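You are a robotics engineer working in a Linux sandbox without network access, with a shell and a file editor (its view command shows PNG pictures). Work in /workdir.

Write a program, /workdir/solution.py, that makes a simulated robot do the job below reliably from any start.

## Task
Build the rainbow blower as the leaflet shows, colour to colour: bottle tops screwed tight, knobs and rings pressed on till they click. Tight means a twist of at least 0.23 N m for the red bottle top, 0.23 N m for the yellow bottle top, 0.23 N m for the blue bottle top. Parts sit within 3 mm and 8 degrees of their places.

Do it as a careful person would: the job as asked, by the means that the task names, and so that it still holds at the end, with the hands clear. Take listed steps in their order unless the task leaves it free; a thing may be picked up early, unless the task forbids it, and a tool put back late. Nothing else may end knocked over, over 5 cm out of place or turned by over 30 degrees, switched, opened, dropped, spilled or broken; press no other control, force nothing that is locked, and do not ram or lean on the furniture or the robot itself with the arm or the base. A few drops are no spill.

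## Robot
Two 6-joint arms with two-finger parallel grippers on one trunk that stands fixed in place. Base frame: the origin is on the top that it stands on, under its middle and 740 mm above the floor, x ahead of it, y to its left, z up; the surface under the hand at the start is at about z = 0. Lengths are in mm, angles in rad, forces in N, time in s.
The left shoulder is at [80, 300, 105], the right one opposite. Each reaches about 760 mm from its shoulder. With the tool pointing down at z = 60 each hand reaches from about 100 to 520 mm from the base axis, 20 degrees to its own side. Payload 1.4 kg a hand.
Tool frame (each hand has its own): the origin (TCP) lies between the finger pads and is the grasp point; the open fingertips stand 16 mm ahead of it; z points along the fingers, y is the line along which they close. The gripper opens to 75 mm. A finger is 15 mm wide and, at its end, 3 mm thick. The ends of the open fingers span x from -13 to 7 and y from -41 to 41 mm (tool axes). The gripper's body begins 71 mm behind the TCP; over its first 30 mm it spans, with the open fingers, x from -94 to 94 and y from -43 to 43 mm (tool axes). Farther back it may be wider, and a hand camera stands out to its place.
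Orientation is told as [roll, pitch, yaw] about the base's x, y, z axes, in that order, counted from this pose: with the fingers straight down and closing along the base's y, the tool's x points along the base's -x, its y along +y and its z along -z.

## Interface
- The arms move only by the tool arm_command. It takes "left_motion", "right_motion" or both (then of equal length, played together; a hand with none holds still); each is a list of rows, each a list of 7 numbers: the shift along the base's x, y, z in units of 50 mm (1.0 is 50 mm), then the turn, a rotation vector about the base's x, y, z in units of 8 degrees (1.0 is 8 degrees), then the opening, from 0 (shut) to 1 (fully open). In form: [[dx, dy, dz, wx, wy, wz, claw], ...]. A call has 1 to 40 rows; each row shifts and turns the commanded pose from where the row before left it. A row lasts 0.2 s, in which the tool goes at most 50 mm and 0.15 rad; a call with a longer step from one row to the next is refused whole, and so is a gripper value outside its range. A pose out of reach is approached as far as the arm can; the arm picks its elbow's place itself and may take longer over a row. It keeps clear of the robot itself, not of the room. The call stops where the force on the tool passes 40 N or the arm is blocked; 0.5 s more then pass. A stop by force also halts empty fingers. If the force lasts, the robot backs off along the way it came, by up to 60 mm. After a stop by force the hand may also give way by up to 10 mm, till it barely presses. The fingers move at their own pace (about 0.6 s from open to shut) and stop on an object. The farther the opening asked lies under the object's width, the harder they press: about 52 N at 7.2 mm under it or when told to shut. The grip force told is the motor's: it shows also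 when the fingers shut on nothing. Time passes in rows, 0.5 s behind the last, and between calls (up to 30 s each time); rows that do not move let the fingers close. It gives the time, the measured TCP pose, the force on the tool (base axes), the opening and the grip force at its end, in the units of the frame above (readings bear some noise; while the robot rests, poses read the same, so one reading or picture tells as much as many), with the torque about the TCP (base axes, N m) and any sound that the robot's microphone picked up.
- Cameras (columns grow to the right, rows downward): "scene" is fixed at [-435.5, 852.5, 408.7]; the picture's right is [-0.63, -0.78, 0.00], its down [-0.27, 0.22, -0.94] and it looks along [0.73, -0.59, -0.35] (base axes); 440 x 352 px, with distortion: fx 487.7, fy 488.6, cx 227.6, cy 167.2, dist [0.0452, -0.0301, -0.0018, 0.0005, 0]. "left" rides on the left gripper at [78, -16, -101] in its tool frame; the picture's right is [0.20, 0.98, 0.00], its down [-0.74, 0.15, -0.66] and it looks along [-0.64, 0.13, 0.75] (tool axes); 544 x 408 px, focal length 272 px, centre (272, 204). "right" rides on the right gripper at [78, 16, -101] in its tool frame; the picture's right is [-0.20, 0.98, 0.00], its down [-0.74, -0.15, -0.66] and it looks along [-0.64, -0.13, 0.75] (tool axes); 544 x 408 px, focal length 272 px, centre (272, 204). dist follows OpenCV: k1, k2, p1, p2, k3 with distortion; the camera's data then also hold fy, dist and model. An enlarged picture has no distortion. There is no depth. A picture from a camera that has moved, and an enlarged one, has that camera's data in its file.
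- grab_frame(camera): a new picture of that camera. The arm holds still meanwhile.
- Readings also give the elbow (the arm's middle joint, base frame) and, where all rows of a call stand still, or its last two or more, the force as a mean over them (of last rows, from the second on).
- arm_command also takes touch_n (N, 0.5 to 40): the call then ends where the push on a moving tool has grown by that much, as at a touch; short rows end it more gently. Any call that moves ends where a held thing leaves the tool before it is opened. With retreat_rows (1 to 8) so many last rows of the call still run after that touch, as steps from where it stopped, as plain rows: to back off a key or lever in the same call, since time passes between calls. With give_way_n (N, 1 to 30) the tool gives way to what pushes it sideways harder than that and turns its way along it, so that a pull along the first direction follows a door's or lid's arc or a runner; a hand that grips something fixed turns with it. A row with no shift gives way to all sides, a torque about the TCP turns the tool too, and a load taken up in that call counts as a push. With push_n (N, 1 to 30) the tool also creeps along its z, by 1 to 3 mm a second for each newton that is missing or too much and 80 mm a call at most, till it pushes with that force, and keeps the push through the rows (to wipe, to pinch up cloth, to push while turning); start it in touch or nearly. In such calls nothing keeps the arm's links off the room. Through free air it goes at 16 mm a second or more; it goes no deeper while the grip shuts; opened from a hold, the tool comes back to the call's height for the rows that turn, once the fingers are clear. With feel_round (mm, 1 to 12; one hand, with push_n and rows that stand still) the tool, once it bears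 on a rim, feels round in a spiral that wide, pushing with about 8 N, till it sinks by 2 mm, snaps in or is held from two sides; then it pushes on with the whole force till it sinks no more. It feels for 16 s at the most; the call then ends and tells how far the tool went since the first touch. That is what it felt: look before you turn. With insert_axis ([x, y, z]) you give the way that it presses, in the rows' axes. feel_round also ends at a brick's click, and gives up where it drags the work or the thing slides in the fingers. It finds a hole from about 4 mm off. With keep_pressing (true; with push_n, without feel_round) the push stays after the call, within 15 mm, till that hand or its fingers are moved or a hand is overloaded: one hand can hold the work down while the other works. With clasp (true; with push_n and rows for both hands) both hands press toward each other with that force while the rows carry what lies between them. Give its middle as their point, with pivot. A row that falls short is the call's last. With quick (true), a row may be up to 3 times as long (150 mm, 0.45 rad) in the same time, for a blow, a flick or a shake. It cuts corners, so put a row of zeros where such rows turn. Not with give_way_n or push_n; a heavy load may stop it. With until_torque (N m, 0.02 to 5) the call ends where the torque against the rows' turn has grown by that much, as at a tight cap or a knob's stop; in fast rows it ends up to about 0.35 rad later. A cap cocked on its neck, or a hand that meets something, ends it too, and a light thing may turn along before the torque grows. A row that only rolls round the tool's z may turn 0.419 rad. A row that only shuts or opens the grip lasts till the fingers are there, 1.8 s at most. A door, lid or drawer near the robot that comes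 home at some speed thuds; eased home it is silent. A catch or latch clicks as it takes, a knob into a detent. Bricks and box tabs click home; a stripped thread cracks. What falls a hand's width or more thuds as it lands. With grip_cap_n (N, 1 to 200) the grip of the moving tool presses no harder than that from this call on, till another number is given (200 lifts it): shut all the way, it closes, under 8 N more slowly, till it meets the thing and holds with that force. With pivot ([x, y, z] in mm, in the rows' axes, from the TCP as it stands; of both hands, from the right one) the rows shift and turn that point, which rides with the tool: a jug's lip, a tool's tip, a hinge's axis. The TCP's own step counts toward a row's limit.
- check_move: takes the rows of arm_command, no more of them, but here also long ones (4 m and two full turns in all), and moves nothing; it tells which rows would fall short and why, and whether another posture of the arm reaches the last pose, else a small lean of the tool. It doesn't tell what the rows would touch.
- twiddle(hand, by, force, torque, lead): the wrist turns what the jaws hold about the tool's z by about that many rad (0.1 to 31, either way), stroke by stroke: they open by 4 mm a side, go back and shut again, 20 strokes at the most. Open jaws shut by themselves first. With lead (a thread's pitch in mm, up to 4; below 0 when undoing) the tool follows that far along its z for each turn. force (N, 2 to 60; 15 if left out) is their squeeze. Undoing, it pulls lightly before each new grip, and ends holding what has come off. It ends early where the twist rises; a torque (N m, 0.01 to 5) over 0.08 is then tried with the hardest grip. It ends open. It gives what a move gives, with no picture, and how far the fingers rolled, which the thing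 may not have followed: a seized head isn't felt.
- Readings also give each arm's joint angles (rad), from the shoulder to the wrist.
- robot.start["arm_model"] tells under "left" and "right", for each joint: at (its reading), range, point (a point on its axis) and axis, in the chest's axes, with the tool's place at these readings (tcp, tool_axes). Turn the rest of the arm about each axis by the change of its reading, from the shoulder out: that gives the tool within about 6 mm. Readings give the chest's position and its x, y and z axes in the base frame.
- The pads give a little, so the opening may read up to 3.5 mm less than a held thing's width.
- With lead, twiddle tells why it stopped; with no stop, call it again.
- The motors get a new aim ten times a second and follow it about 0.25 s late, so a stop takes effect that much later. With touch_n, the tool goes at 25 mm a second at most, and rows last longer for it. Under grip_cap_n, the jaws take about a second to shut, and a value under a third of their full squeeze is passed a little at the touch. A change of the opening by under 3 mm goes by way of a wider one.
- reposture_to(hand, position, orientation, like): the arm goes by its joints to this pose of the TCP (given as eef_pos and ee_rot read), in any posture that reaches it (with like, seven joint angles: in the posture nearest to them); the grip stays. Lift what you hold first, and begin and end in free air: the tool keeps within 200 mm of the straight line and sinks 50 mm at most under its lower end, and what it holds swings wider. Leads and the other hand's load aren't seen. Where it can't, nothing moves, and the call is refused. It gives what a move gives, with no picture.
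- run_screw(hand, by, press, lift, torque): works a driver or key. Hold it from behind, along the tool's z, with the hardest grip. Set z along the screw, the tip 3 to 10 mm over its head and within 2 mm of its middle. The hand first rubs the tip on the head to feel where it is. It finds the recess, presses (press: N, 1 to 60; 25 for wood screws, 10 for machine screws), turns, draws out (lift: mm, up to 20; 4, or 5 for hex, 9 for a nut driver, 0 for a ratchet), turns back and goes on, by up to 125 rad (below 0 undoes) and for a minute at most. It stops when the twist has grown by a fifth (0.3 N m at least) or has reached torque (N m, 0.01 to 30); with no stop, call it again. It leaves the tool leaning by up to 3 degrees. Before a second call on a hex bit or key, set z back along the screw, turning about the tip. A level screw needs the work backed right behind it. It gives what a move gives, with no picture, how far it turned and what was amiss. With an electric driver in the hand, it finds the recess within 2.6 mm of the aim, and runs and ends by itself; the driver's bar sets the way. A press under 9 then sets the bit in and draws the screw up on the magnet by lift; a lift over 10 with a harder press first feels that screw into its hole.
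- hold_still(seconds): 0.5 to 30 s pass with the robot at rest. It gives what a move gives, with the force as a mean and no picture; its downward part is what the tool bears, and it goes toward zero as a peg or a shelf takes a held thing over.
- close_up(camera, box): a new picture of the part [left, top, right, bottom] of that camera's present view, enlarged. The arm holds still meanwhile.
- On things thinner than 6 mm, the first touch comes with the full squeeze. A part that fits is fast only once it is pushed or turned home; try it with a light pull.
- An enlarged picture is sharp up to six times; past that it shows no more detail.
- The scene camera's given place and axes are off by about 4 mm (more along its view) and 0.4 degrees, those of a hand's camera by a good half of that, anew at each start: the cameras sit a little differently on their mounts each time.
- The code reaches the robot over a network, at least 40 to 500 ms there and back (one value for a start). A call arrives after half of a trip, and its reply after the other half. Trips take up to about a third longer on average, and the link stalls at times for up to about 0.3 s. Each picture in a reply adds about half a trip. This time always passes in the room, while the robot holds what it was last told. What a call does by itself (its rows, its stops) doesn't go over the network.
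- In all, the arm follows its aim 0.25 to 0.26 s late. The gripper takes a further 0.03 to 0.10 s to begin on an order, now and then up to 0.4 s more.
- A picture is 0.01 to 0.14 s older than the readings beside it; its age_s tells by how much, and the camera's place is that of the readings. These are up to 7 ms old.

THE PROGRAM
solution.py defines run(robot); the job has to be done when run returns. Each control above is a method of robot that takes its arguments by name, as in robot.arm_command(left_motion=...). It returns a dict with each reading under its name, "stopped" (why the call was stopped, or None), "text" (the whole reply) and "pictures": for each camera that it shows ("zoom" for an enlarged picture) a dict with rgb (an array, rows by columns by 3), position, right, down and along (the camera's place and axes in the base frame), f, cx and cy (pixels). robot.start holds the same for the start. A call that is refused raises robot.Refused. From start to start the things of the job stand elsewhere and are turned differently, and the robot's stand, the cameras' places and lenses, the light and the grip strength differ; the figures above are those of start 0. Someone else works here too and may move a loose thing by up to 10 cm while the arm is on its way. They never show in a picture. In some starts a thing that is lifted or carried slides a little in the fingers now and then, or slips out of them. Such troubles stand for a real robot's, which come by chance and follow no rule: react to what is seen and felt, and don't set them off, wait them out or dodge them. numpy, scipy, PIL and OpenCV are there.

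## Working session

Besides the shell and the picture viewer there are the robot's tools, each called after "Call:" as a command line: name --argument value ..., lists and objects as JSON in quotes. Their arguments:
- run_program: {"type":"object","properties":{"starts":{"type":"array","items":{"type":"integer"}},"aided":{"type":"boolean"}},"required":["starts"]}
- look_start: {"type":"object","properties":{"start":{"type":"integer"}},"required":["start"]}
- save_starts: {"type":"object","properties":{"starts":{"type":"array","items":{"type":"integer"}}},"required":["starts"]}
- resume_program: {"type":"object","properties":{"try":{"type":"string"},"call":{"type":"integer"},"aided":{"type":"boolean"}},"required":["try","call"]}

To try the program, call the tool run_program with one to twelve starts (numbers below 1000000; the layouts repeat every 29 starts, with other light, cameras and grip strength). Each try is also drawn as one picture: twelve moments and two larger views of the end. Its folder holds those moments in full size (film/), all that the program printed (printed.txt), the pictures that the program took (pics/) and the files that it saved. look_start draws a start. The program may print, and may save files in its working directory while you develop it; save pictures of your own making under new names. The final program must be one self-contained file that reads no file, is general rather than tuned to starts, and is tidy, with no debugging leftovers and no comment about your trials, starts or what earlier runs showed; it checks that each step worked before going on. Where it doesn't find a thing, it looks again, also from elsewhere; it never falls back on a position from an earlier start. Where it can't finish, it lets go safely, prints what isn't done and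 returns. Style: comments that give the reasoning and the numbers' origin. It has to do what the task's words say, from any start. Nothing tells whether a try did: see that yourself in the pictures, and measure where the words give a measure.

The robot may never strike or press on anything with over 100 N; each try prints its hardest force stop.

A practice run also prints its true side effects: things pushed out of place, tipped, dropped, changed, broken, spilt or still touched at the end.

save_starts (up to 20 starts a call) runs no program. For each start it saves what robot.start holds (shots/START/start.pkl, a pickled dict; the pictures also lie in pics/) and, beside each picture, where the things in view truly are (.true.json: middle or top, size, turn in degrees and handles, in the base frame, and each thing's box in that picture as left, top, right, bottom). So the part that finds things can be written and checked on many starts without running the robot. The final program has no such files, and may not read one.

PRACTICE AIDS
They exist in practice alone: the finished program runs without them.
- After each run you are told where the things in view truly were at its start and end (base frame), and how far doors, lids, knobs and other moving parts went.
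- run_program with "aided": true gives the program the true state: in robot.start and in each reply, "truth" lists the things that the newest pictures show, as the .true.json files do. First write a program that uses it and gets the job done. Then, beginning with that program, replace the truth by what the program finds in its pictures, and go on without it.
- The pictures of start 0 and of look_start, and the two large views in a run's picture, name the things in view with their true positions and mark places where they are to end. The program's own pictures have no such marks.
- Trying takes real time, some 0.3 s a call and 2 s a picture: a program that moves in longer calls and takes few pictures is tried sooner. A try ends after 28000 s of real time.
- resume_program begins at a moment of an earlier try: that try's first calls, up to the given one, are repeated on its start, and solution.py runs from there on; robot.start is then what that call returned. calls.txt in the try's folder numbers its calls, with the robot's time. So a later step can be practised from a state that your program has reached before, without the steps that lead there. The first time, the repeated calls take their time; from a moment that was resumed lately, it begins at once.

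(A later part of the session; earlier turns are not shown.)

```bash
cd /workdir && sed -n 165,192p src/40_vision.py; cat src/50_world.py
```

```text
        self.numbers = np.unique(numbers[due & (numbers > 0)])
        seen = np.isin(numbers, self.numbers)
        self.score = (seen & due).sum() / (seen | due).sum()
        self.shown = due.sum() / max(1, whole.sum())
        self.due, self.seen = pixels[due], pixels[seen]


def slide_onto(view, thing, others=(), patch=None):
    """Shifts a guess on its level till its paint is centred on a patch, or on what it overlaps."""
    match = Match(view, thing, others)
    for _ in range(3):
        patch = match.seen if patch is None else patch
        if not len(patch) or not len(match.due):
            break
        middle = thing.paint_middle
        aim = view.project(middle) + patch.mean(0) - match.due.mean(0)
        thing.pose = shift(*(view.on_level(aim, middle[Z]) - middle)) @ thing.pose
        match, patch = Match(view, thing, others), None
    return match


def outline(view, thing, others):
    """Points on the thing (in its frame) where its paint ends against something else, with the
    outward direction in the picture and the paint's colour."""
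    if thing.colour == WHITE:              # its sides stand out too, by brightness if not by tint
        thing = thing.at(thing.pose)
        thing.tubes[:, 6] = WHITE
    eye = (view.eye - thing.place) @ thing.pose[:3, :3]
# ---------------------------------------------------------------------------------------------
# The map, and the arms' reading errors
# ---------------------------------------------------------------------------------------------

# From one pose to the next a joint's play (most in the first and last) changes its error by:
JOINT_PLAY = np.array([0.17, 0.08, 0.08, 0.1, 0.1, 0.2]) * DEG
TRUNK = [(49, 0, 60), (35, 60, 110), (23, 110, 700)]       # the robot's column, as drums


class Mark:
    """Something that stood upright and still through several views: x, y, z and heading."""

    def __init__(self, thing):
        self.state = np.r_[thing.place[:2], 0., heading(thing.pose)]
        self.height_doubt = 5. if thing.kind == 'bottle' else 0.2     # it may stand in the holder

    @property
    def pose(self):
        return shift(*self.state[:3]) @ about(Z, self.state[3])


def add_sighting(view, mark, thing, fit, offset=np.eye(4)):
    """Keeps a fitted pose in the camera's frame, where later corrections don't change it."""
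    turn = np.kron(np.eye(2), view.axes)
    doubt = np.linalg.inv(turn.T @ fit.certainty @ turn + np.diag([1e-4] * 3 + [1.] * 3))
    doubt += np.diag([0.3, 0.3, 0.6, 0.1 * DEG, 0.1 * DEG, 0.1 * DEG]) ** 2     # the shapes' own error
    view.sightings.append((mark, offset, inverse(view.pose) @ thing.pose,
                           np.linalg.cholesky(np.linalg.inv(doubt)).T))


def calibrate(arms, views, tolerances=(4, 4)):
    """Finds the reading errors and the marks' places with which all sightings agree best.

    tolerances: for each round, how many mm a sighting may be off and still count half."""
    views = [view for view in views if view.sightings]
    marks = list({id(s[0]): s[0] for view in views for s in view.sightings}.values())
    size = len(ERROR_SIZE)
    first = {id(item): size * i for i, item in enumerate(arms)}
    first.update({id(mark): size * len(arms) + 4 * i for i, mark in enumerate(marks)})
    prior = 1 / np.concatenate([ERROR_SIZE] * len(arms) + [[1e3, 1e3, m.height_doubt, 10] for m in marks]) ** 2
    trials = np.vstack([np.zeros(size), np.diag(ERROR_SIZE) / 100])
    for tolerance in tolerances:
        matrix = np.diag(prior)
        vector = -prior * np.concatenate([arm.error for arm in arms] + [m.state * [0, 0, 1, 0] for m in marks])
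        for view in views:
            cameras = view.arm.camera(view.read, view.arm.error + trials)
            camera, sway = cameras[0], gap(cameras[0], cameras[1:]).T / (ERROR_SIZE / 100)
            turn = np.kron(np.eye(2), camera[:3, :3])
            slopes, misses, plays = [], [], []
            for mark, offset, local, root in view.sightings:
                seen, due = camera @ local, mark.pose @ offset
                miss, way = gap(seen, due), seen[:3, 3] - camera[:3, 3]
                whiten = root @ turn.T / np.hypot(1, norm(np.cross(miss[:3], unit(way))) / tolerance) ** 2
                lever = np.eye(6)
                lever[:3, 3:] = np.cross(way, np.eye(3))
                slope = np.zeros((6, len(prior)))
                a, m = first[id(view.arm)], first[id(mark)]
                slope[:, a:a + size] = lever @ sway
                slope[:3, m:m + 3] = -np.eye(3)
                slope[:, m + 3] = -np.r_[np.cross([0, 0, 1], due[:3, 3] - mark.state[:3]), 0, 0, 1]
                slopes.append(whiten @ slope)
                misses.append(whiten @ miss)
                plays.append(whiten @ lever @ sway[:, :6] * JOINT_PLAY)
            slope, play = np.vstack(slopes), np.vstack(plays)
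            weighted = np.linalg.solve(np.eye(len(play)) + play @ play.T, slope).T
            matrix += weighted @ slope
            vector += weighted @ np.concatenate(misses)
        step = np.linalg.solve(matrix, vector)
        for arm in arms:
            arm.set_error(arm.error + step[first[id(arm)]:][:size])
        for mark in marks:
            mark.state = mark.state + step[first[id(mark)]:][:4]


def worth(group):
    """How well (view, thing, fit) entries attest a thing: one clear sighting gives 40 to 60."""
    return sum(fit.support ** 3 * min(fit.count, 60) for _, _, fit in group)


def groups(spots, radius):
    """Sorts such entries into groups that lie together, the best attested first."""
    spots, result = list(spots), []
    while spots:
        group = max(([s for s in spots if norm((s[1].place - seed[1].place)[:2]) < radius]
                     for seed in spots), key=worth)
        spots = [s for s in spots if s not in group]
        result.append(group)
    return result


def middle_of(group):
    return np.median([thing.place for _, thing, _ in group], axis=0)


def box_through(places, radius):
    """The box pose that suits most of the fittings found, {(fitting, colour): place}, or None."""
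    model = np.array([on_box(*key)[:2, 3] for key in places])
    seen = np.array([place[:2] for place in places.values()])
    best, most = None, 2.
    for i in range(len(seen)):
        for j in range(i):
            (a, b), (c, d) = seen[i] - seen[j], model[i] - model[j]
            pose = about(Z, np.arctan2(b, a) - np.arctan2(d, c))
            pose[:2, 3] = (seen[i] + seen[j] - pose[:2, :2] @ (model[i] + model[j])) / 2
            votes = (1 / (1 + (norm(model @ pose[:2, :2].T + pose[:2, 3] - seen) / radius) ** 4)).sum()
            if votes > most:
                best, most = pose, votes
    return best


class Solid:
    """A block (three half sizes) or an upright drum (radius and half height) to keep clear of."""

    def __init__(self, pose, half):
        self.pose, self.half = pose, np.array(half, float)

    def distance(self, points):
        local = abs((points - self.pose[:3, 3]) @ self.pose[:3, :3])
        if len(self.half) == 2:
            local = np.stack([np.hypot(local[..., X], local[..., Y]), local[..., Z]], -1)
        beyond = local - self.half
        return norm(np.maximum(beyond, 0)) + np.minimum(beyond.max(-1), 0)


def drums(pose, stack):
    return [Solid(pose @ shift(z=(foot + top) / 2), (radius, (top - foot) / 2)) for radius, foot, top in stack]


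def solids_of(thing):
    if thing.kind == 'box':
        nipple = Solid(thing.pose @ shift(BOX_HALF[X] + 10, BOX_MIDDLE[Y], 16), (10, 5, 5))
        return [Solid(thing.pose @ shift(*BOX_MIDDLE), BOX_HALF), nipple] + [
            Solid(thing.pose @ on_box(fitting, colour) @ shift(z=7), (radius, 7))
            for fitting, radius in (('socket', 18.3), ('spindle', 4)) for colour in COLOURS]
    return drums(thing.pose, BODIES[thing.kind])


class World:
    """Both arms and everything on the table."""

    def __init__(self, robot):
        self.robot = robot
        self.arms = [Arm(robot, side) for side in FOOT]
        self.views = []                    # the whole pictures that serve the calibration
        self.box, self.parts, self.furniture = None, [], []
        self.sides = None                  # the table's ends in y
        self.cells = None                  # points all over the table ...
        self.unsure = None                 # ... and how likely each is to hide a missing part
        self.glimpses = Counter()          # how often a missing part has been seen too poorly

    @property
    def things(self):
        return [self.box, *self.parts] if self.box else []

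    def look(self, arm):
        return View(arm, self.robot.grab_frame(camera=arm.side)['pictures'][arm.side])

    def enlarge(self, view, point, across):
        """A close-up, that many mm across, around a point that the view shows."""
        size = view.size * np.clip(across * view.focal / view.depth(point) / view.size[1], 1 / 5, 0.9)
        corner = np.clip(view.project(point) - size / 2, 0, view.size - size)
        box = [int(v) for v in (*corner, *(corner + size))]
        return View(view.arm, self.robot.close_up(camera=view.arm.side, box=box)['pictures']['zoom'], view)

    def recalibrate(self, tolerances=(3,)):
        calibrate(self.arms, self.views, tolerances)

    def map_parts(self, rounds):
        """Finds box and upright parts in the views, and calibrates the arms by them.

        Each round names how far heights and places may still be wrong."""
        for slack, radius in rounds:
            spots = {}
            for view in self.views:
                view.sightings = []
                for thing, fit in spot_upright(view, slack):
                    spots.setdefault((thing.kind, thing.colour), []).append((view, thing, fit))
            found = {key: groups(entries, radius) for key, entries in spots.items()}
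            pose = box_through({key: middle_of(found[key][0]) for key in found if key[0] not in KINDS},
                               radius / 2)
            if pose is None:
                raise Trouble('the air box was not seen')
            self.box, self.parts = Thing('box', None, pose), []
            self.box.mark = Mark(self.box)
            for key, candidates in found.items():
                for group in candidates[:3 if key[0] == 'valve' else 1]:
                    if key[0] in KINDS:
                        if worth(group) < 25:      # the sliver of a larger part can pass for a small one
                            break
                        part = Thing(*key, shift(*middle_of(group)))
                        part.mark = Mark(part)
                        self.parts.append(part)
                    for view, thing, fit in group:
                        if key[0] in KINDS:
                            add_sighting(view, part.mark, thing, fit)
                        else:
                            thing.pose = thing.pose @ about(Z, heading(pose) - heading(thing.pose))
                            add_sighting(view, self.box.mark, thing, fit, on_box(*key))
            self.recalibrate(np.geomspace(radius * 0.7, 3, 4))
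            for view in self.views:
                view.locate()
            for thing in self.things:
                thing.pose = thing.mark.pose

    def map_furniture(self):
        """Finds the table's sides, the leaflet and the wooden holder in a plan of the views."""
        cell = 4.
        plan = np.moveaxis(np.mgrid[-80:840:cell, -1000:1000:cell], 0, -1)

        def share(test, height):
            points = np.dstack([plan, np.full(plan.shape[:2], height)])
            seen, passed = np.zeros((2,) + plan.shape[:2])
            for view in self.views:
                pixels = view.project(points)
                shown = view.shows(pixels) & (view.depth(points) > 50) & (norm(points - view.eye) < 750)
                rgb = view.sample(pixels)
                seen += shown
                passed += shown & test(*tints(rgb), rgb[..., 0] / view.mat)
            return passed / np.maximum(seen, 1)

        def tidy(mask, width):
            return cv2.morphologyEx(np.uint8(mask), cv2.MORPH_OPEN, np.ones((width, width), np.uint8))

        mat = tidy(share(is_mat, 0.) > 0.24, 3)
        sides = plan[0, mat.sum(0) * cell > 150, Y]
        self.sides = sides.min(), sides.max()
        self.cells = np.mgrid[20:620:30, sides.min():sides.max():30, 10:11].reshape(3, -1).T
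        self.unsure = 0.1 + np.prod([1 - 0.8 * view.clearness(self.cells) for view in self.views], axis=0)
        self.furniture = [Solid(shift(400, y, 0), (900, 100, 900)) for y in (sides.min() - 100, sides.max() + 100)]
        # The leaflet's foot is where the mat gives way to paper; above it the sheet leans back.
        paper = share(lambda a, b, bright: (a > -0.1) & (a < 0.2) & (abs(b) < 0.3) & (bright > 0.9), 0.) > 0.5
        hidden = tidy(cv2.morphologyEx(np.uint8(paper), cv2.MORPH_CLOSE, np.ones((9, 9), np.uint8))
                      & (mat == 0) & (plan[..., X] > 450), 7)
        foot = np.array([plan[row, column] for column, row in enumerate(hidden.argmax(0))
                         if 0 < plan[row, column, X] < 700 and sides.min() + 50 < plan[row, column, Y] < sides.max() - 50])
        if len(foot) > 25:
            lines = [(slope, np.median(foot[:, X] - slope * foot[:, Y])) for slope in np.arange(-0.3, 0.3, 0.01)]
            on_line = [abs(foot[:, X] - slope * foot[:, Y] - x) < 6 for slope, x in lines]
            best = max(range(len(lines)), key=lambda i: on_line[i].sum())
            (slope, x), ends = lines[best], np.percentile(foot[on_line[best], Y], [2, 98])
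            self.furniture.append(Solid(shift(x + slope * ends.mean(), ends.mean()) @ about(Z, -np.arctan(slope))
                                        @ about(Y, 15 * DEG) @ shift(60, 0, 130), (62, np.ptp(ends) / 2 + 20, 155)))
        wood = share(lambda a, b, _: (a > 0.15) & (a < 0.7) & (b < -0.25) & (b > -1) & (b > -2.6 * a), 21.) > 0.55
        wood = tidy(cv2.morphologyEx(np.uint8(wood), cv2.MORPH_CLOSE, np.ones((7, 7), np.uint8)), 5)
        count, numbers = cv2.connectedComponents(wood)
        for number in range(1, count):
            (x, y), size, turn = cv2.minAreaRect(np.float32(plan[numbers == number]))
            if 120 < max(size) < 320 and min(size) < 100 and x > 0 and sides.min() < y < sides.max():
                self.furniture.append(Solid(shift(x, y, 10.5) @ about(Z, turn * DEG),
                                            (size[0] / 2 + 2, size[1] / 2 + 2, 10.5)))

    def move_box(self, pose):
        """Keeps the box flat on the table, and takes along what is on it."""
        self.box.pose = shift(*pose[:2, 3]) @ about(Z, heading(pose))
        for part in self.parts:
            if part.seat is not None:
                part.pose = self.box.pose @ part.seat

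    def others(self, view, *these):
        """All things but these, with held ones where the hand has them."""
        for arm in self.arms:
            if arm.held:
                arm.held.pose = (view.hand_pose if arm is view.arm else arm.pose) @ arm.grasp
        return [thing for thing in self.things if thing not in these]

    def sight_box(self, view, afresh=False):
        """The box's pose as this view has it, or None. What is fixed to it counts as part of it."""
        fixed = [part for part in self.parts if part.fast and part.kind in ('knob', 'bottle', 'ring')]
        box = self.box.at(self.box.pose)
        box.tubes = np.vstack([box.tubes] + [tubes_of(p.kind, p.colour, p.seat[:3, 3]) for p in fixed])
        if afresh:                         # as far as someone may have moved it, and a little more
            x, y, turn = np.mgrid[-120:121:5, -120:121:5, -30:31:3].reshape(3, -1)
            box.pose = best_cover(view, box, box.pose @ shift(x, y) @ about(Z, turn * DEG))
        guess = box.pose
        fit = Fit([view], box, self.others(view, self.box, *fixed), [5, 5, 3, 0.01, 0.01, 0.03], (10, 6, 3, 2))
        note('box', fit.support, fit.count, gap(guess, box.pose) / [1, 1, 1, DEG, DEG, DEG])
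        if fit.support < 0.45 or fit.count < 60:
            return None
        self.move_box(box.pose)
        return box.pose

    def sight(self, view, part, guesses, doubt):
        """The part's pose as a close-up has it, or None if it is near none of the guesses."""
        others = self.others(view, part)
        first = part.at(guesses[0]).paint_middle
        zoom = self.enlarge(view, (first + part.paint_middle) / 2,
                            2.2 * BULK[part.kind][0] + 40 + norm(first - part.paint_middle))
        best, support = None, 0.55
        for guess in guesses:
            seen = part.at(guess)
            fit = Fit([zoom], seen, others, doubt, (8, 4, 2, 1))
            note('sight', str(part), fit.support, fit.count, gap(part.pose, seen.pose) / [1, 1, 1, DEG, DEG, DEG])
            if fit.support > support and fit.count > 14:
                best, support = seen.pose, fit.support
            if support > 0.8:
                break
        return best

    def follow_moves(self, view):
        """Follows upright parts that someone has put elsewhere, as far as the view shows them."""
        known, unseen = set(), []
        for part in self.others(view, self.box):
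            guess, near = part.at(part.pose), view.near(part, self.things)
            loose = part.seat is None and part is not view.arm.held
            match = slide_onto(view, guess, near) if loose else Match(view, guess, near)
            if not loose or (match.score > 0.4 and norm(guess.place - part.place) < view.blur(part.place)):
                known |= {(part.colour, number) for number in match.numbers}
            else:
                unseen.append(part)
        for thing, fit in spot_upright(view, 4, known):
            alike = [part for part in unseen if (part.kind, part.colour) == (thing.kind, thing.colour)
                     and norm(part.place - thing.place) < 130]
            if alike and fit.count > 15:
                part = min(alike, key=lambda part: norm(part.place - thing.place))
                unseen.remove(part)
                if norm(part.place - thing.place) > view.blur(part.place):
                    note('moved', str(part), thing.place - part.place, fit.support, fit.count)
                    part.pose = shift(*thing.place[:2], thing.place[Z] * (thing.place[Z] > 4))

    def missing(self):
        """Kind and colour of each part of the kit that isn't on the map."""
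        kit = [(kind, WHITE if kind == 'valve' else colour) for kind in KINDS for colour in COLOURS]
        return list(Counter(kit) - Counter((part.kind, part.colour) for part in self.parts))

    def lose(self, part):
        """Takes a part off the map; it is to be looked for around its last place."""
        self.parts.remove(part)
        self.suspect(part.middle, 90)

    def suspect(self, place, radius):
        self.unsure += 5 * np.exp(-(norm(self.cells[:, :2] - place[:2]) / radius) ** 2)

    def suspect_strays(self):
        """Leads the search to where the views show a missing part's colour."""
        for colour in {colour for _, colour in self.missing()}:
            for view in self.views:
                for patch in self.strays(view, colour):
                    self.suspect(view.on_level(patch.mean(0), 25.), 50)

    def over_box(self, point):
        return (abs(apply(inverse(self.box.pose), point) - BOX_MIDDLE)[:2] < np.add(BOX_HALF[:2], 10)).all()

    def strays(self, view, colour):
        """The patches of a colour that nothing on the map accounts for, the largest first."""
        mask = view.patches(colour) > 0
        pixels = np.argwhere(mask)[:, ::-1]
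        for thing in self.others(view):
            if thing.colour in (colour, None):
                grown = thing.grown(view.blur(thing.place) / 4)
                pixels = pixels[np.isinf(grown.meet(view.eye, view.rays(pixels))[0])]
        mask[:] = False
        mask[pixels[:, 1], pixels[:, 0]] = True
        count, numbers, sizes, middles = cv2.connectedComponentsWithStats(np.uint8(mask))
        patches = []
        for number in np.argsort(-sizes[1:, 4]) + 1:
            place = view.on_level(middles[number], 15.)
            area = sizes[number, 4] * (view.depth(place) / view.focal) ** 2      # in square mm
            if (sizes[number, 4] > 40 and 110 < area < 6000 and norm(place - view.eye) < 520
                    and (view.on_mat(place, 25) or self.over_box(place))):
                patches.append(np.argwhere(numbers == number)[:, ::-1])
        return patches

    def find_missing(self, view):
        """Examines stray patches in close-ups, and maps the missing parts among them."""
        for colour in {colour for _, colour in self.missing()}:
            for patch in self.strays(view, colour)[:3]:
                wanted = [Thing(kind, hue, np.eye(4)) for kind, hue in self.missing() if hue == colour]
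                if not wanted:
                    break
                place = view.on_level(patch.mean(0), 25.)
                zoom = self.enlarge(view, place, 40 + 1.5 * max(BULK[part.kind].max() for part in wanted))
                patch = min(self.strays(zoom, colour), default=None,
                            key=lambda pixels: norm(pixels.mean(0) - zoom.project(place)) / len(pixels))
                if patch is None:
                    continue
                on_box_top = self.over_box(zoom.on_level(patch.mean(0), BOX_TOP + 10))
                levels = (0., BOX_TOP) if on_box_top else (0.,)
                score, pose, part = max(((*spot_anyhow(zoom, part, patch, self.others(zoom), levels), part)
                                         for part in wanted), key=lambda entry: entry[0])
                # An unlucky angle gives a poor and perhaps wrong fit, so such a place is looked at
                # again. Less is asked each time, as a part may be half hidden from everywhere.
                part.pose = pose
                if score > max(1.7 - 0.1 * self.glimpses[str(part)], 1.3):
                    self.parts.append(part)
                    del self.glimpses[str(part)]
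                elif score > 1:
                    self.glimpses[str(part)] += 1
                    self.suspect(part.middle, 50)

    def solids(self, without=()):
        return drums(np.eye(4), TRUNK) + self.furniture + [
            solid for thing in self.things if thing not in without for solid in solids_of(thing)]
```

```bash
cd /workdir && cat src/60_plan.py
```

```text
# ---------------------------------------------------------------------------------------------
# Planning
# ---------------------------------------------------------------------------------------------

# The arm as balls (x, y, z, radius) in the frames of its links; a finger's y counts from its pad.
FINGER_BALLS = np.array([(x, radius - 0.5, z, radius) for z, radius, along in (
    (-14, 2, (-5, -1, 3)), (-6, 2.8, (-4, 4, 11)), (4, 3.5, (-4, 8, 20)), (15, 5, (-2, 14, 30)),
    (30, 7.5, (0, 22, 44)), (44, 10, (3, 33, 62)), (60, 12.5, (5, 30, 56, 82))) for x in along], float)
HAND_BALLS = np.array([(x, y, 74, 18) for x in (12, 45, 78) for y in (-28, 0, 28)]
                      + [(44, 0, z, 32) for z in (105, 140, 175)] + [(-15, 0, 112, 14)], float)
LINK_BALLS = (np.array([(0, 0, z, 41) for z in (264, 215, 160, 105, 50)] + [(0, 0, -5, 50)], float),
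              np.array([(0, 0, z, 40) for z in (50, 105, 160, 210, 252)], float),
              np.array([(25, 0, -30, 36), (60, 0, -62, 40)], float))
FOOT_PLATE = (35, 109, 58)       # half sizes of the space over it that the robot keeps its hands out of
PARKED = (0, 220, 330, 0, 0)
TRANSIT_ROOM = 22.       # a moving arm sways and cuts corners by a centimetre or so


def upright(side, swing, reach, height, lean, roll):
    """Joints for a wrist at that swing, reach and height, with the fingers leaning outward."""
    return joints_for(side, shift(*FOOT[side]) @ about(Z, swing) @ shift(reach, 0, height)
                      @ about(Y, -np.asarray(lean)) @ about(Z, roll) @ shift(*-WRIST))


def viewpoint(arm, swing, reach, height, lean, roll):
    """The same in degrees, as told for the left arm and mirrored for the right."""
    sign = np.sign(FOOT[arm.side][Y])
    return upright(arm.side, sign * swing * DEG, reach, height, lean * DEG, sign * roll * DEG)


def backed_off(hand, way):
    """The hand that far up, as steeply as it can go with a part still between its open pads."""
    across = hand[..., :3, Y]
    return shift(*(way * unit([0, 0, 1] - across[..., 2:] * across)).T) @ hand


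def balls(arm, joints, opening, load=None):
    """Centres and radii of the balls that make up the arm: fingers first, the shoulder last."""
    upper, fore, pitch, _, hand = arm.links_at(joints)
    finger = FINGER_BALLS + [0, opening / 2, 0, 0]
    side = np.sign(arm.mount[Y, 3])
    riders = [finger, finger * [1, -1, 1, 1], HAND_BALLS, [(-84, 17 * side, 108, 22), (-48, 9 * side, 110, 14)]]
    if load is not None:
        riders.append(load)
    groups_ = ((hand, np.vstack(riders)), (pitch, LINK_BALLS[2]), (fore, LINK_BALLS[1]), (upper, LINK_BALLS[0]))
    return (np.concatenate([apply(link, group[:, :3]) for link, group in groups_], -2),
            np.concatenate([group[:, 3] for _, group in groups_]))


def load_balls(arm):
    """The held part as balls in the hand frame."""
    if arm.held is None:
        return None
    load = []
    for radius, foot, top in BODIES[arm.held.kind]:
        size = min(radius, (top - foot) / 2) + 2
        centres = apply(arm.grasp, CIRCLE[::6] * (radius - size + 3) + [0, 0, (foot + top) / 2])
        load += [(*centre, size) for centre in centres]
    return np.array(load)


class Planner:
    def __init__(self, world):
        self.world = world
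        self.random = np.random.default_rng(0)
        self.latest = []                   # arm and joints at the end of the latest route
        self.shunned = []                  # those of them where a trouble followed
        self.peeked = []                   # the camera's places in the latest looks for something

    def room(self, arm, joints, opening, without=(), loaded=False, table=0., alone=False):
        """The arm's least distance from everything, for each row of joint angles.

        table: how many mm more than they are the fingers count as being above what's under them."""
        centres, radii = balls(arm, joints, opening, load_balls(arm) if loaded else None)
        fingers = np.arange(len(radii)) < 2 * len(FINGER_BALLS)
        raised = centres + np.outer(fingers, [0, 0, table])
        room = raised[..., Z].copy()
        low, high = centres.min((0, 1)) - 90, centres.max((0, 1)) + 90
        for solid in self.world.solids((*without, arm.held)):
            middle = solid.pose[:3, 3]
            if norm(np.clip(middle, low, high) - middle) < norm(solid.half):
                room = np.minimum(room, solid.distance(raised))
        other = self.other(arm)
        theirs, their_radii = balls(other, viewpoint(other, *PARKED) if alone else other.read, other.opening)
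        for centre, radius in zip(theirs[their_radii > 12], their_radii[their_radii > 12] + 5):
            if ((centre > low) & (centre < high)).all():
                room = np.minimum(room, norm(centres - centre) - radius)
        # The robot itself halts the hand near its upper arm and both foot plates. That limit is
        # known to 6 mm and harmless to meet, so within those 6 mm a pose is only discouraged.
        hand, upper = slice(len(radii) - sum(map(len, LINK_BALLS))), slice(-len(LINK_BALLS[0]), None)
        limits = [(norm(centres[:, hand, None] - centres[:, None, upper]) - radii[upper]).min(-1)]
        limits += [Solid(shift(*foot), FOOT_PLATE).distance(centres[:, hand]) for foot in FOOT.values()]
        limit = (np.min(limits, axis=0) - radii[hand]).min(-1)
        return np.minimum((room - radii)[:, :-1].min(-1), np.maximum(limit, (limit + 6) / 2))

    def other(self, arm):
        return next(other for other in self.world.arms if other is not arm)

    def route(self, arm, goal):
        """Corners in joint space from where the arm is to the goal, clear of everything.

        The shortest way through lifted ends and random upright poses is checked leg by leg; a
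        leg that is too tight is made dearer, till the shortest way needs no more checks."""
        opening, self.latest = max(arm.opening, arm.claw * FULL_OPENING), [(arm, goal)]
        ends = np.array([arm.read, goal])
        end_poses = arm.pose_at(ends)
        end_room = self.room(arm, ends, opening, loaded=True)
        lifted = arm.joints_at(shift(z=np.array([25, 50, 80, 110, 150]))[:, None] @ end_poses).reshape(-1, 6)
        low = [ends[:, 0].min() - 0.3, 200, 270, 0, max(ends[:, 5].min() - 0.6, -1.9)]
        high = [ends[:, 0].max() + 0.3, 470, 440, 0.6, min(ends[:, 5].max() + 0.6, 1.9)]
        stops = np.vstack([lifted, upright(arm.side, *self.random.uniform(low, high, (150, 5)).T)])
        stops = np.vstack([ends, stops[joint_room(stops) > 0.03]])
        stops = stops[np.r_[True, True, self.room(arm, stops[2:], opening, loaded=True) > min(8, *end_room)]]
        cost = norm((stops[:, None] - stops) * [400, 350, 300, 220, 200, 130]) + 50
        checked = np.eye(len(stops), dtype=bool)
        for _ in range(300):
            before = dijkstra(cost, indices=1, return_predecessors=True)[1]
            path = [0]
            while path[-1] != 1:
                path.append(before[path[-1]])
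            legs = [(a, b) for a, b in zip(path, path[1:]) if not checked[a, b]]
            if not legs:
                if sum(cost[a, b] for a, b in zip(path, path[1:])) < 1e5:
                    return list(stops[path[1:]])
                break
            for a, b in legs:
                way = np.linspace(stops[a], stops[b], int(cost[a, b] / 12) + 2)
                away = norm(arm.pose_at(way)[:, None, :3, 3] - end_poses[:, :3, 3])
                wanted = np.minimum(TRANSIT_ROOM, (end_room - 1 + 0.25 * away).min(-1))
                room = self.room(arm, way, opening, loaded=True)
                short = max(0, (wanted - room).max())
                cost[a, b] = cost[b, a] = cost[a, b] + 5 * short ** 2 + 1e5 * (room < np.minimum(wanted, 6)).any()
                checked[a, b] = checked[b, a] = True
        raise Trouble(f'the {arm.side} arm has no free way')

    def stances(self, arm, pose, grasp, opening, without, lift):
        """Rates the ways to have a part at a pose, all round its axis: (hand poses, costs).

        grasp: the part's pose in the hand frame. lift: how far the hand must be able to rise."""
        hands = pose @ about(Z, TURNS) @ inverse(grasp)
        joints = arm.joints_at(np.array([hands, backed_off(hands, lift)]))
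        slack = joint_room(joints).min(0)
        cost = np.full(len(TURNS), np.inf)
        fit = (slack > 0.07) & (abs(hands[:, Z, Y]) < 0.55)
        if fit.any():
            fit[fit] = self.room(arm, joints[0, fit], opening, without, alone=True) > 0
        if fit.any():
            room = self.room(arm, joints[:, fit].reshape(-1, 6), opening, without, table=8., alone=True)
            room = room.reshape(2, -1).min(0)
            cost[fit] = (np.where(room > 1.5, 16 / np.clip(room, 1, 12), np.inf) + 0.15 / np.minimum(slack[fit], 0.25)
                         + 0.4 * joints[0, fit, 5] ** 2 + 0.5 * joints[0, fit, 0] ** 2
                         + 8 * hands[fit, Z, Y] ** 2)         # best with the pads side by side
            for which, there in self.shunned:
                cost[fit] += 4 * (which is arm) * np.exp(-(norm(joints[1, fit] - there) / 0.4) ** 2)
        return hands, cost

    def strokes(self, arm, pose, grasp, without, lift):
        """Rates the ways to begin a clockwise turn of a part: (hand poses, costs, free angles)."""
        hands, cost = self.stances(arm, pose, grasp, FULL_OPENING, without, 8.)
        free = np.isfinite(cost) & (cost < 9)
        spans = (np.cumprod([np.roll(free, k) for k in range(len(TURNS))], axis=0).sum(0) - 1) * TURNS[1]
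        begin = np.isfinite(self.stances(arm, pose, grasp, FULL_OPENING, without, lift)[1]) & (spans > 40 * DEG)
        return hands, np.where(begin, 3 + 1.5 * (210 * DEG - spans), np.inf), spans

    def spots(self, part, near, count):
        """Free places on the table in easy reach, the roomiest and nearest to a point first."""
        low, high = self.world.sides
        places = np.mgrid[160:520:20, low + 80:high - 80:20, 0:1].reshape(3, -1).T
        room = np.min([solid.distance(places + [0, 0, 8]) for solid in self.world.solids((part,))], axis=0)
        room -= BULK[part.kind][0]
        reach = np.min([norm(places - foot) for foot in FOOT.values()], axis=0)
        cost = norm(places[:, :2] - near[:2]) / 5 - np.minimum(room, 60) + np.maximum(abs(reach - 320) - 100, 0)
        cost[room < 10] = np.inf
        found = []
        while len(found) < count and np.isfinite(cost.min()):
            found.append(places[cost.argmin()])
            cost[norm(places - found[-1]) < 50] = np.inf
        return found

    def lookout(self, arm, points, weights):
        """The free viewpoint that shows most of these points' weight: (that much, joints)."""
        swing, reach, lean, roll = np.mgrid[-100:101:20, 230:411:60, 0:21:20, -105:106:35].reshape(4, -1)
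        joints = upright(arm.side, swing * DEG, reach, 340, lean * DEG, roll * DEG)
        joints = joints[joint_room(joints) > 0.05]
        # The first view stands in for all: the fingers are always in the same part of the picture.
        first = next(view for view in self.world.views if view.arm is arm)
        hands = arm.pose_at(joints)
        gains = np.array([first.clearness(apply(first.hand_pose @ inverse(hand), points)) @ weights
                          for hand in hands])
        for eye in self.peeked[-3:]:       # another angle shows what these have not
            gains *= 1 - 0.6 * np.exp(-(norm((hands @ arm.mount)[:, :3, 3] - eye) / 100) ** 2)
        gains *= self.room(arm, joints, FULL_OPENING, loaded=True, alone=True) > 15
        gains *= 1 - 0.03 * norm(joints - arm.read)
        return gains.max(), joints[gains.argmax()]
```

```bash
cd /workdir && sed -n 1,300p src/70_build.py
```

```text
# ---------------------------------------------------------------------------------------------
# Building
# ---------------------------------------------------------------------------------------------

# Viewpoints: swing, wrist's reach and height, lean, roll. They keep the fingertips 140 mm up, and
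# vary every joint so that its error can be told from the others'.
VIEWPOINTS = [(0, 410, 350, 20, 0), (0, 380, 335, 8, 50), (0, 290, 330, 0, 105), (-50, 290, 330, 0, 100),
              (-50, 410, 350, 18, 45), (-50, 340, 325, 0, -10), (-50, 300, 330, 0, -100),
              (-10, 280, 330, 0, -100), (-20, 380, 355, 12, -45), PARKED]
OUTER_VIEWPOINTS = [(35, 340, 325, 0, 10), (45, 260, 330, 0, 80), (80, 230, 330, 0, -105), PARKED]

PINCH = np.array([-1., 0., -12.])          # a held part's axis runs through this point of the hand
# Angles between the fingers and a part's axis. Below 0 the camera looks too nearly along that axis
# for joining, but such a grasp fetches a part out from under the arm's own shoulder.
LEANS = np.array([-28, -15, 0, 8, 15, 22, 30, 38]) * DEG
TUMBLED_LEANS = np.array([-150, -105, -90, -75, -60, 0, 15, 30, 38, 45, 55, 62, 75, 90, 105, 135, 150]) * DEG
SELF_RIGHTING = 28 * DEG                   # let go at this tilt, all but a bottle top fall back upright
# Fingertips' height above the part's foot (so that they clear its seat), the width between the
# pads, the opening on the way down and for letting go, and the squeeze in N.
Grip = namedtuple('Grip', 'tips width opening release squeeze')
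GRIPS = {'knob': Grip(5., 23.5, 42., 34., 40.), 'valve': Grip(17.5, 14., 36., 21., 25.),
         'bottle': Grip(56., 52.8, 73., 73., 40.), 'pad': Grip(5., 52., 70., 64., 20.),
         'ring': Grip(6., 60., 75., 74., 40.)}
# Height of a part's foot over the box's top where it clears everything (a bottle top's neck passes
# over the valve's stem), where it meets its seat's rim, where it rests once it is in, and where it
# is home; and the most push that it gets there, in N.
Seat = namedtuple('Seat', 'clear rim rest home push')
SEATS = {'knob': Seat(14., 14., 0., 0., 20.), 'valve': Seat(14., 14., 0., 0., 4.),
         'bottle': Seat(28., 14., 9., 3., 5.), 'pad': Seat(87., 87., 81., 81., 4.),
         'ring': Seat(94., 94., 77., 77., 20.)}
CLICKING = ('knob', 'ring')
HOVER = 35.
# How far a guess may be off, in shift and turn: for a part on the table, one that has tumbled,
# one in the fingers, and one in its seat.
STANDING, TUMBLED = [5, 5, 2, 0.01, 0.01, 0.01], [5, 5, 4, 0.1, 0.1, 0.1]
HELD, SEATED = [3, 3, 3, 0.05, 0.05, 0.05], [1.5, 1.5, 3, 0.05, 0.05, 0.05]
# Ways in which a part can slide in the fingers, the least first: across the camera's line of
# sight (along it the fit follows by itself), and round the line between the pads.
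SLIDES = [shift(*PINCH + way * np.array([0.8, 0, 0.6])) @ about(Y, turn * DEG) @ shift(*-PINCH)
          for way, turn in sorted(((way, turn) for way in (0, -4, 4, -8, 8) for turn in (0, -12, 12, -24, 24)),
                                  key=lambda slide: np.hypot(slide[0], slide[1] / 3))]
SCREW_PUSH = 13.                           # N; its friction keeps the light box from turning along
TIGHT = 0.46                               # N m: twice what is asked, as friction adds up to 0.15
THREAD, PITCH = 720 * DEG, 3.              # a bottle top's turn from rest to home, and mm per turn


def grasp_for(kind, lean):
    """The part's pose in the hand frame, when the fingers lean that much from its axis."""
    lowest_corner = 4 * np.cos(lean) + 6 * abs(np.sin(lean))          # of the fingertip, under PINCH
    return shift(*PINCH) @ about(Y, lean) @ shift(z=-GRIPS[kind].tips - lowest_corner)


def lean_of(grasp):
    return np.arctan2(grasp[X, Z], grasp[Z, Z])


def seat_for(kind, colour, height):
    return on_box('spindle' if kind == 'knob' else 'socket', colour) @ shift(z=height)


def stood_at(pose, seat):
    """The pose moved onto the seat's origin and axis, without a turn about that axis."""
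    return make_pose(with_axis(pose, seat[:3, Z])[:3, :3], seat[:3, 3])


def come_to_rest(part, pose):
    """The pose in which a part ends up when it is let go on the table."""
    return shift(*part.at(pose).middle[:2]) if tilt(pose) < 1.5 * SELF_RIGHTING else pose


def ways_to_rest(part, spots, tipped):
    """Poses for putting a part down: upright on each spot; if it is tipped, also aslant or lying."""
    angles = (SELF_RIGHTING, 90 * DEG)[part.kind == 'bottle':] if tipped else ()
    return [shift(*spot) for spot in spots] + [part.lying(angle, towards, spot) for angle in angles
                                               for spot in spots[:3] for towards in TURNS[::6]]


# A way to take a part: what it costs, with which arm, the part's pose in the hand, the hand's pose,
# and where the part has to be put down on its way (None if it can go straight to its seat).
Move = namedtuple('Move', 'cost arm grasp hand relay', defaults=(None,) * 4)


def cheapest(moves):
    return min(moves, key=lambda move: move.cost, default=Move(np.inf))


class Builder:
    def __init__(self, robot):
        self.robot = robot
        self.world = World(robot)
        self.planner = Planner(self.world)
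        self.turned = dict.fromkeys(COLOURS, 0.)       # how far each bottle top is screwed in

    # ----- Looking -----

    def visit(self, arm, stops, aside=0):
        views = []
        for swing, *rest in stops:
            arm.travel([viewpoint(arm, swing + aside, *rest)])
            views.append(self.world.look(arm))
        return views

    def survey(self):
        """Maps the table from above, and calibrates the arms on the way."""
        world = self.world
        for arm in world.arms:
            views = [View(arm, self.robot.start['pictures'][arm.side]), *self.visit(arm, VIEWPOINTS)]
            find_mount(arm, views)
            note('mount', arm.side, arm.mount[:3, 3] - arm.told_mount[:3, 3])
            for view in views:
                view.locate()
            world.views += views
        rough = ((40, 60), (12, 20))
        try:
            world.map_parts(rough)
        except Trouble:
            for arm in world.arms:
                world.views += self.visit(arm, VIEWPOINTS, aside=15)
            world.map_parts(rough)
        world.map_furniture()
        for arm, side in zip(world.arms, world.sides[::-1]):
            if abs(side) > 640:            # the outer viewpoints need that much table
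                world.views += self.visit(arm, OUTER_VIEWPOINTS)
        world.map_parts(((6, 12),))
        world.map_furniture()
        world.suspect_strays()
        note('map', len(world.parts), [f'{p} {p.place.round()}' for p in world.parts])

    def peek(self, arms, points, weights):
        """A view from where one of the arms sees these points best; None if there is little to see."""
        gain, joints, arm = max(((*self.planner.lookout(arm, points, weights), arm) for arm in arms),
                                key=lambda lookout: lookout[0])
        note('peek', arm.side, gain, joints)
        if gain < 1.5:
            return None
        self.go(arm, arm.pose_at(joints))
        view = self.world.look(arm)
        self.planner.peeked.append(view.eye)
        return view

    def search(self):
        """Looks over the table for missing parts, the likeliest places first."""
        world = self.world
        for _ in range(14):
            view = world.missing() and self.peek(world.arms, world.cells, world.unsure)
            if not view:
                break
            world.unsure *= 1 - 0.8 * view.clearness(world.cells)
            world.sight_box(view)
            world.follow_moves(view)
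            world.find_missing(view)

    def box_in(self, view):
        """The box's pose in a view. If it isn't there, it is looked for from above."""
        pose = self.world.sight_box(view)
        if pose is not None:
            return pose
        self.rise(view.arm, 50)
        around = apply(self.world.box.pose, np.mgrid[-150:151:50, -110:71:45, 32:33].reshape(3, -1).T)
        weights = np.ones(len(around))
        for _ in range(3):
            view = self.peek([view.arm], around, weights)
            if view is None or self.world.sight_box(view, afresh=True) is not None:
                break
            weights *= 1 - 0.7 * view.clearness(around)
        raise Trouble('the air box was not where it had been')

    def check_grasp(self, arm, view):
        """Measures how the part lies in the fingers; it may have slid."""
        guesses = [view.hand_pose @ slide @ arm.grasp for slide in SLIDES]
        seen = self.world.sight(view, arm.held, guesses, HELD)
        if seen is not None:
            arm.grasp = inverse(view.hand_pose) @ seen
        return seen is not None

    # ----- Choosing -----

    def puts(self, arm, part, grasp, goal, joining):
        """Rates the hand poses that have the part at the goal."""
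        seat = SEATS[part.kind]
        lift = seat.clear - seat.rest + 20 if joining else HOVER
        if joining and part.kind == 'bottle':
            return self.planner.strokes(arm, goal, grasp, (part,), lift)[:2]
        return self.planner.stances(arm, goal, grasp, GRIPS[part.kind].release, (part,), lift)

    def takes(self, part):
        """Each arm's best way to take the part with each lean."""
        moves = []
        for arm in self.world.arms:
            for lean in LEANS if is_upright(part) else TUMBLED_LEANS:
                grasp = grasp_for(part.kind, lean)
                hands, cost = self.planner.stances(arm, part.pose, grasp, GRIPS[part.kind].opening, (part,), HOVER)
                cost += 6 * (np.arccos(hands[:, Z, Z].clip(-1, 1)) - 12 * DEG) ** 2
                moves.append(Move(cost.min(), arm, grasp, hands[cost.argmin()]))
        return [move for move in moves if np.isfinite(move.cost)]

    def bring(self, part, takes, goal, joining):
        """The take with which the part gets to the goal most cheaply."""
        return cheapest(take._replace(cost=take.cost + self.puts(take.arm, part, take.grasp, goal, joining)[1].min())
                        for take in takes if not joining or 0 <= lean_of(take.grasp) < 47 * DEG)

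    def way(self, part, seat, relays):
        """The first move of a good way to the seat, with the part put down that often at most.

        It is put down upright, for the other arm or a better grasp; one that has tumbled may also
        be laid down pointing another way, from which the wrist can stand it up."""
        takes, there = self.takes(part), part.pose
        best = self.bring(part, takes, seat, True)
        if not relays or not takes:
            return best
        spots = self.planner.spots(part, (seat[:3, 3] + [330, 0, 0]) * [0.5, 0.2, 0], 5)
        for rest in ways_to_rest(part, spots, tilt(there) > 60 * DEG):
            move = self.bring(part, takes, rest, False)
            if move.cost < best.cost:
                part.pose = come_to_rest(part, rest)
                cost = move.cost + 2 + self.way(part, seat, relays - 1).cost
                part.pose = there
                best = cheapest([best, move._replace(cost=cost, relay=rest)])
            if best.relay is not None and best.cost < 6 + 9 * relays:
                break
        return best

    def choose(self, kind, colour):
        """Which part to take for that place, and how."""
        parts = [part for part in self.world.parts
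                 if part.kind == kind and part.seat is None and part.colour in (colour, WHITE)]
        if not parts:
            self.world.unsure += 0.3       # so that the next search goes over everything again
            raise Trouble('it has not been found')
        seat = self.world.box.pose @ seat_for(kind, colour, SEATS[kind].rest)
        for relays in range(3):
            moves = {part: self.way(part, seat, relays) for part in parts}
            part = min(parts, key=lambda part: moves[part].cost)
            if moves[part].cost < 13 + 17 * relays:       # an easy take and put cost about 5
                break
        move = moves[part]
        if not np.isfinite(move.cost):
            self.world.lose(part)          # a new look may put it right, or show that it isn't there
            raise Trouble('neither arm can get it to its place')
        note('choose', move.cost, move.arm.side, round(tilt(move.grasp) / DEG), part.place, None if move.relay is None else move.relay[:3, 2:].T)
        return part, move

    # ----- Moving parts about -----

    def go(self, arm, pose):
        self.park(self.planner.other(arm))
        arm.travel(self.planner.route(arm, arm.joints_at(pose)))

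    def park(self, arm):
        goal = viewpoint(arm, *PARKED)
        if abs(arm.read - goal).max() > 0.1:
            arm.travel(self.planner.route(arm, goal))

    def rise(self, arm, height):
        """Up by that much, or as far as the arm gets."""
        poses = np.array([shift(z=lift) @ arm.pose if arm.held else backed_off(arm.pose, lift)
                          for lift in np.linspace(0, height, 8)[1:]])
        within = joint_room(arm.joints_at(poses)) > 0.01
        if within[0] and height > 1:
            arm.glide(poses[np.cumprod(within).sum() - 1], speed=90, rest=0)

    def abandon(self, arm, part, why):
        """Has a part looked for anew. It may still stand between the fingers, so they rise first."""
        self.world.lose(part)
        self.rise(arm, HOVER + 15)
        raise Trouble(why)

    def grip(self, part, move):
        """Closes the fingers on a part; False if it has been moved and needs a new plan."""
        world, arm, grip, planned = self.world, move.arm, GRIPS[part.kind], part.pose
        arm.claw = grip.opening / FULL_OPENING
        self.go(arm, backed_off(move.hand, HOVER))
        for lift, within in ((9, 3.), (0, 1.4)):
            view = world.look(arm)
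            if part.seat is not None:
                self.box_in(view)
            elif lift:
                world.follow_moves(view)
            if norm(part.place - planned[:3, 3]) > 12:
                self.rise(arm, HOVER * (not lift))
                return False
            guesses = guesses_near(view, part, view.near(part, world.things))
            seen = world.sight(view, part, guesses, STANDING if is_upright(part) else TUMBLED)
            if seen is None:
                self.abandon(arm, part, f'the {part} is not where it was')
            change = gap(planned, seen)
            if part.seat is None:          # the map keeps its height, which the arm reads less well
                part.pose = shift(*seen[:2, 3], part.place[Z]) if is_upright(part.at(seen)) else seen
            if norm(change[:3]) > 15 or norm(change[3:]) > 10 * DEG:
                self.rise(arm, HOVER * (not lift))
                return False
            arm.settle(backed_off(seen @ inverse(planned) @ move.hand, lift), PINCH, within, within)
        arm.grasp = inverse(arm.pose) @ seen
        arm.set_fingers(0, grip_cap_n=grip.squeeze)
        note('gripped', arm.opening, arm.grasp[:3, 3] - move.grasp[:3, 3])
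        if abs(arm.opening - grip.width + 1) > 3.5:        # the pads give by about 1 mm
            width = arm.opening
            arm.set_fingers(grip.opening)
            self.abandon(arm, part, f'the fingers closed to {width:.0f} mm, not on the {part}')
        arm.held = part
```

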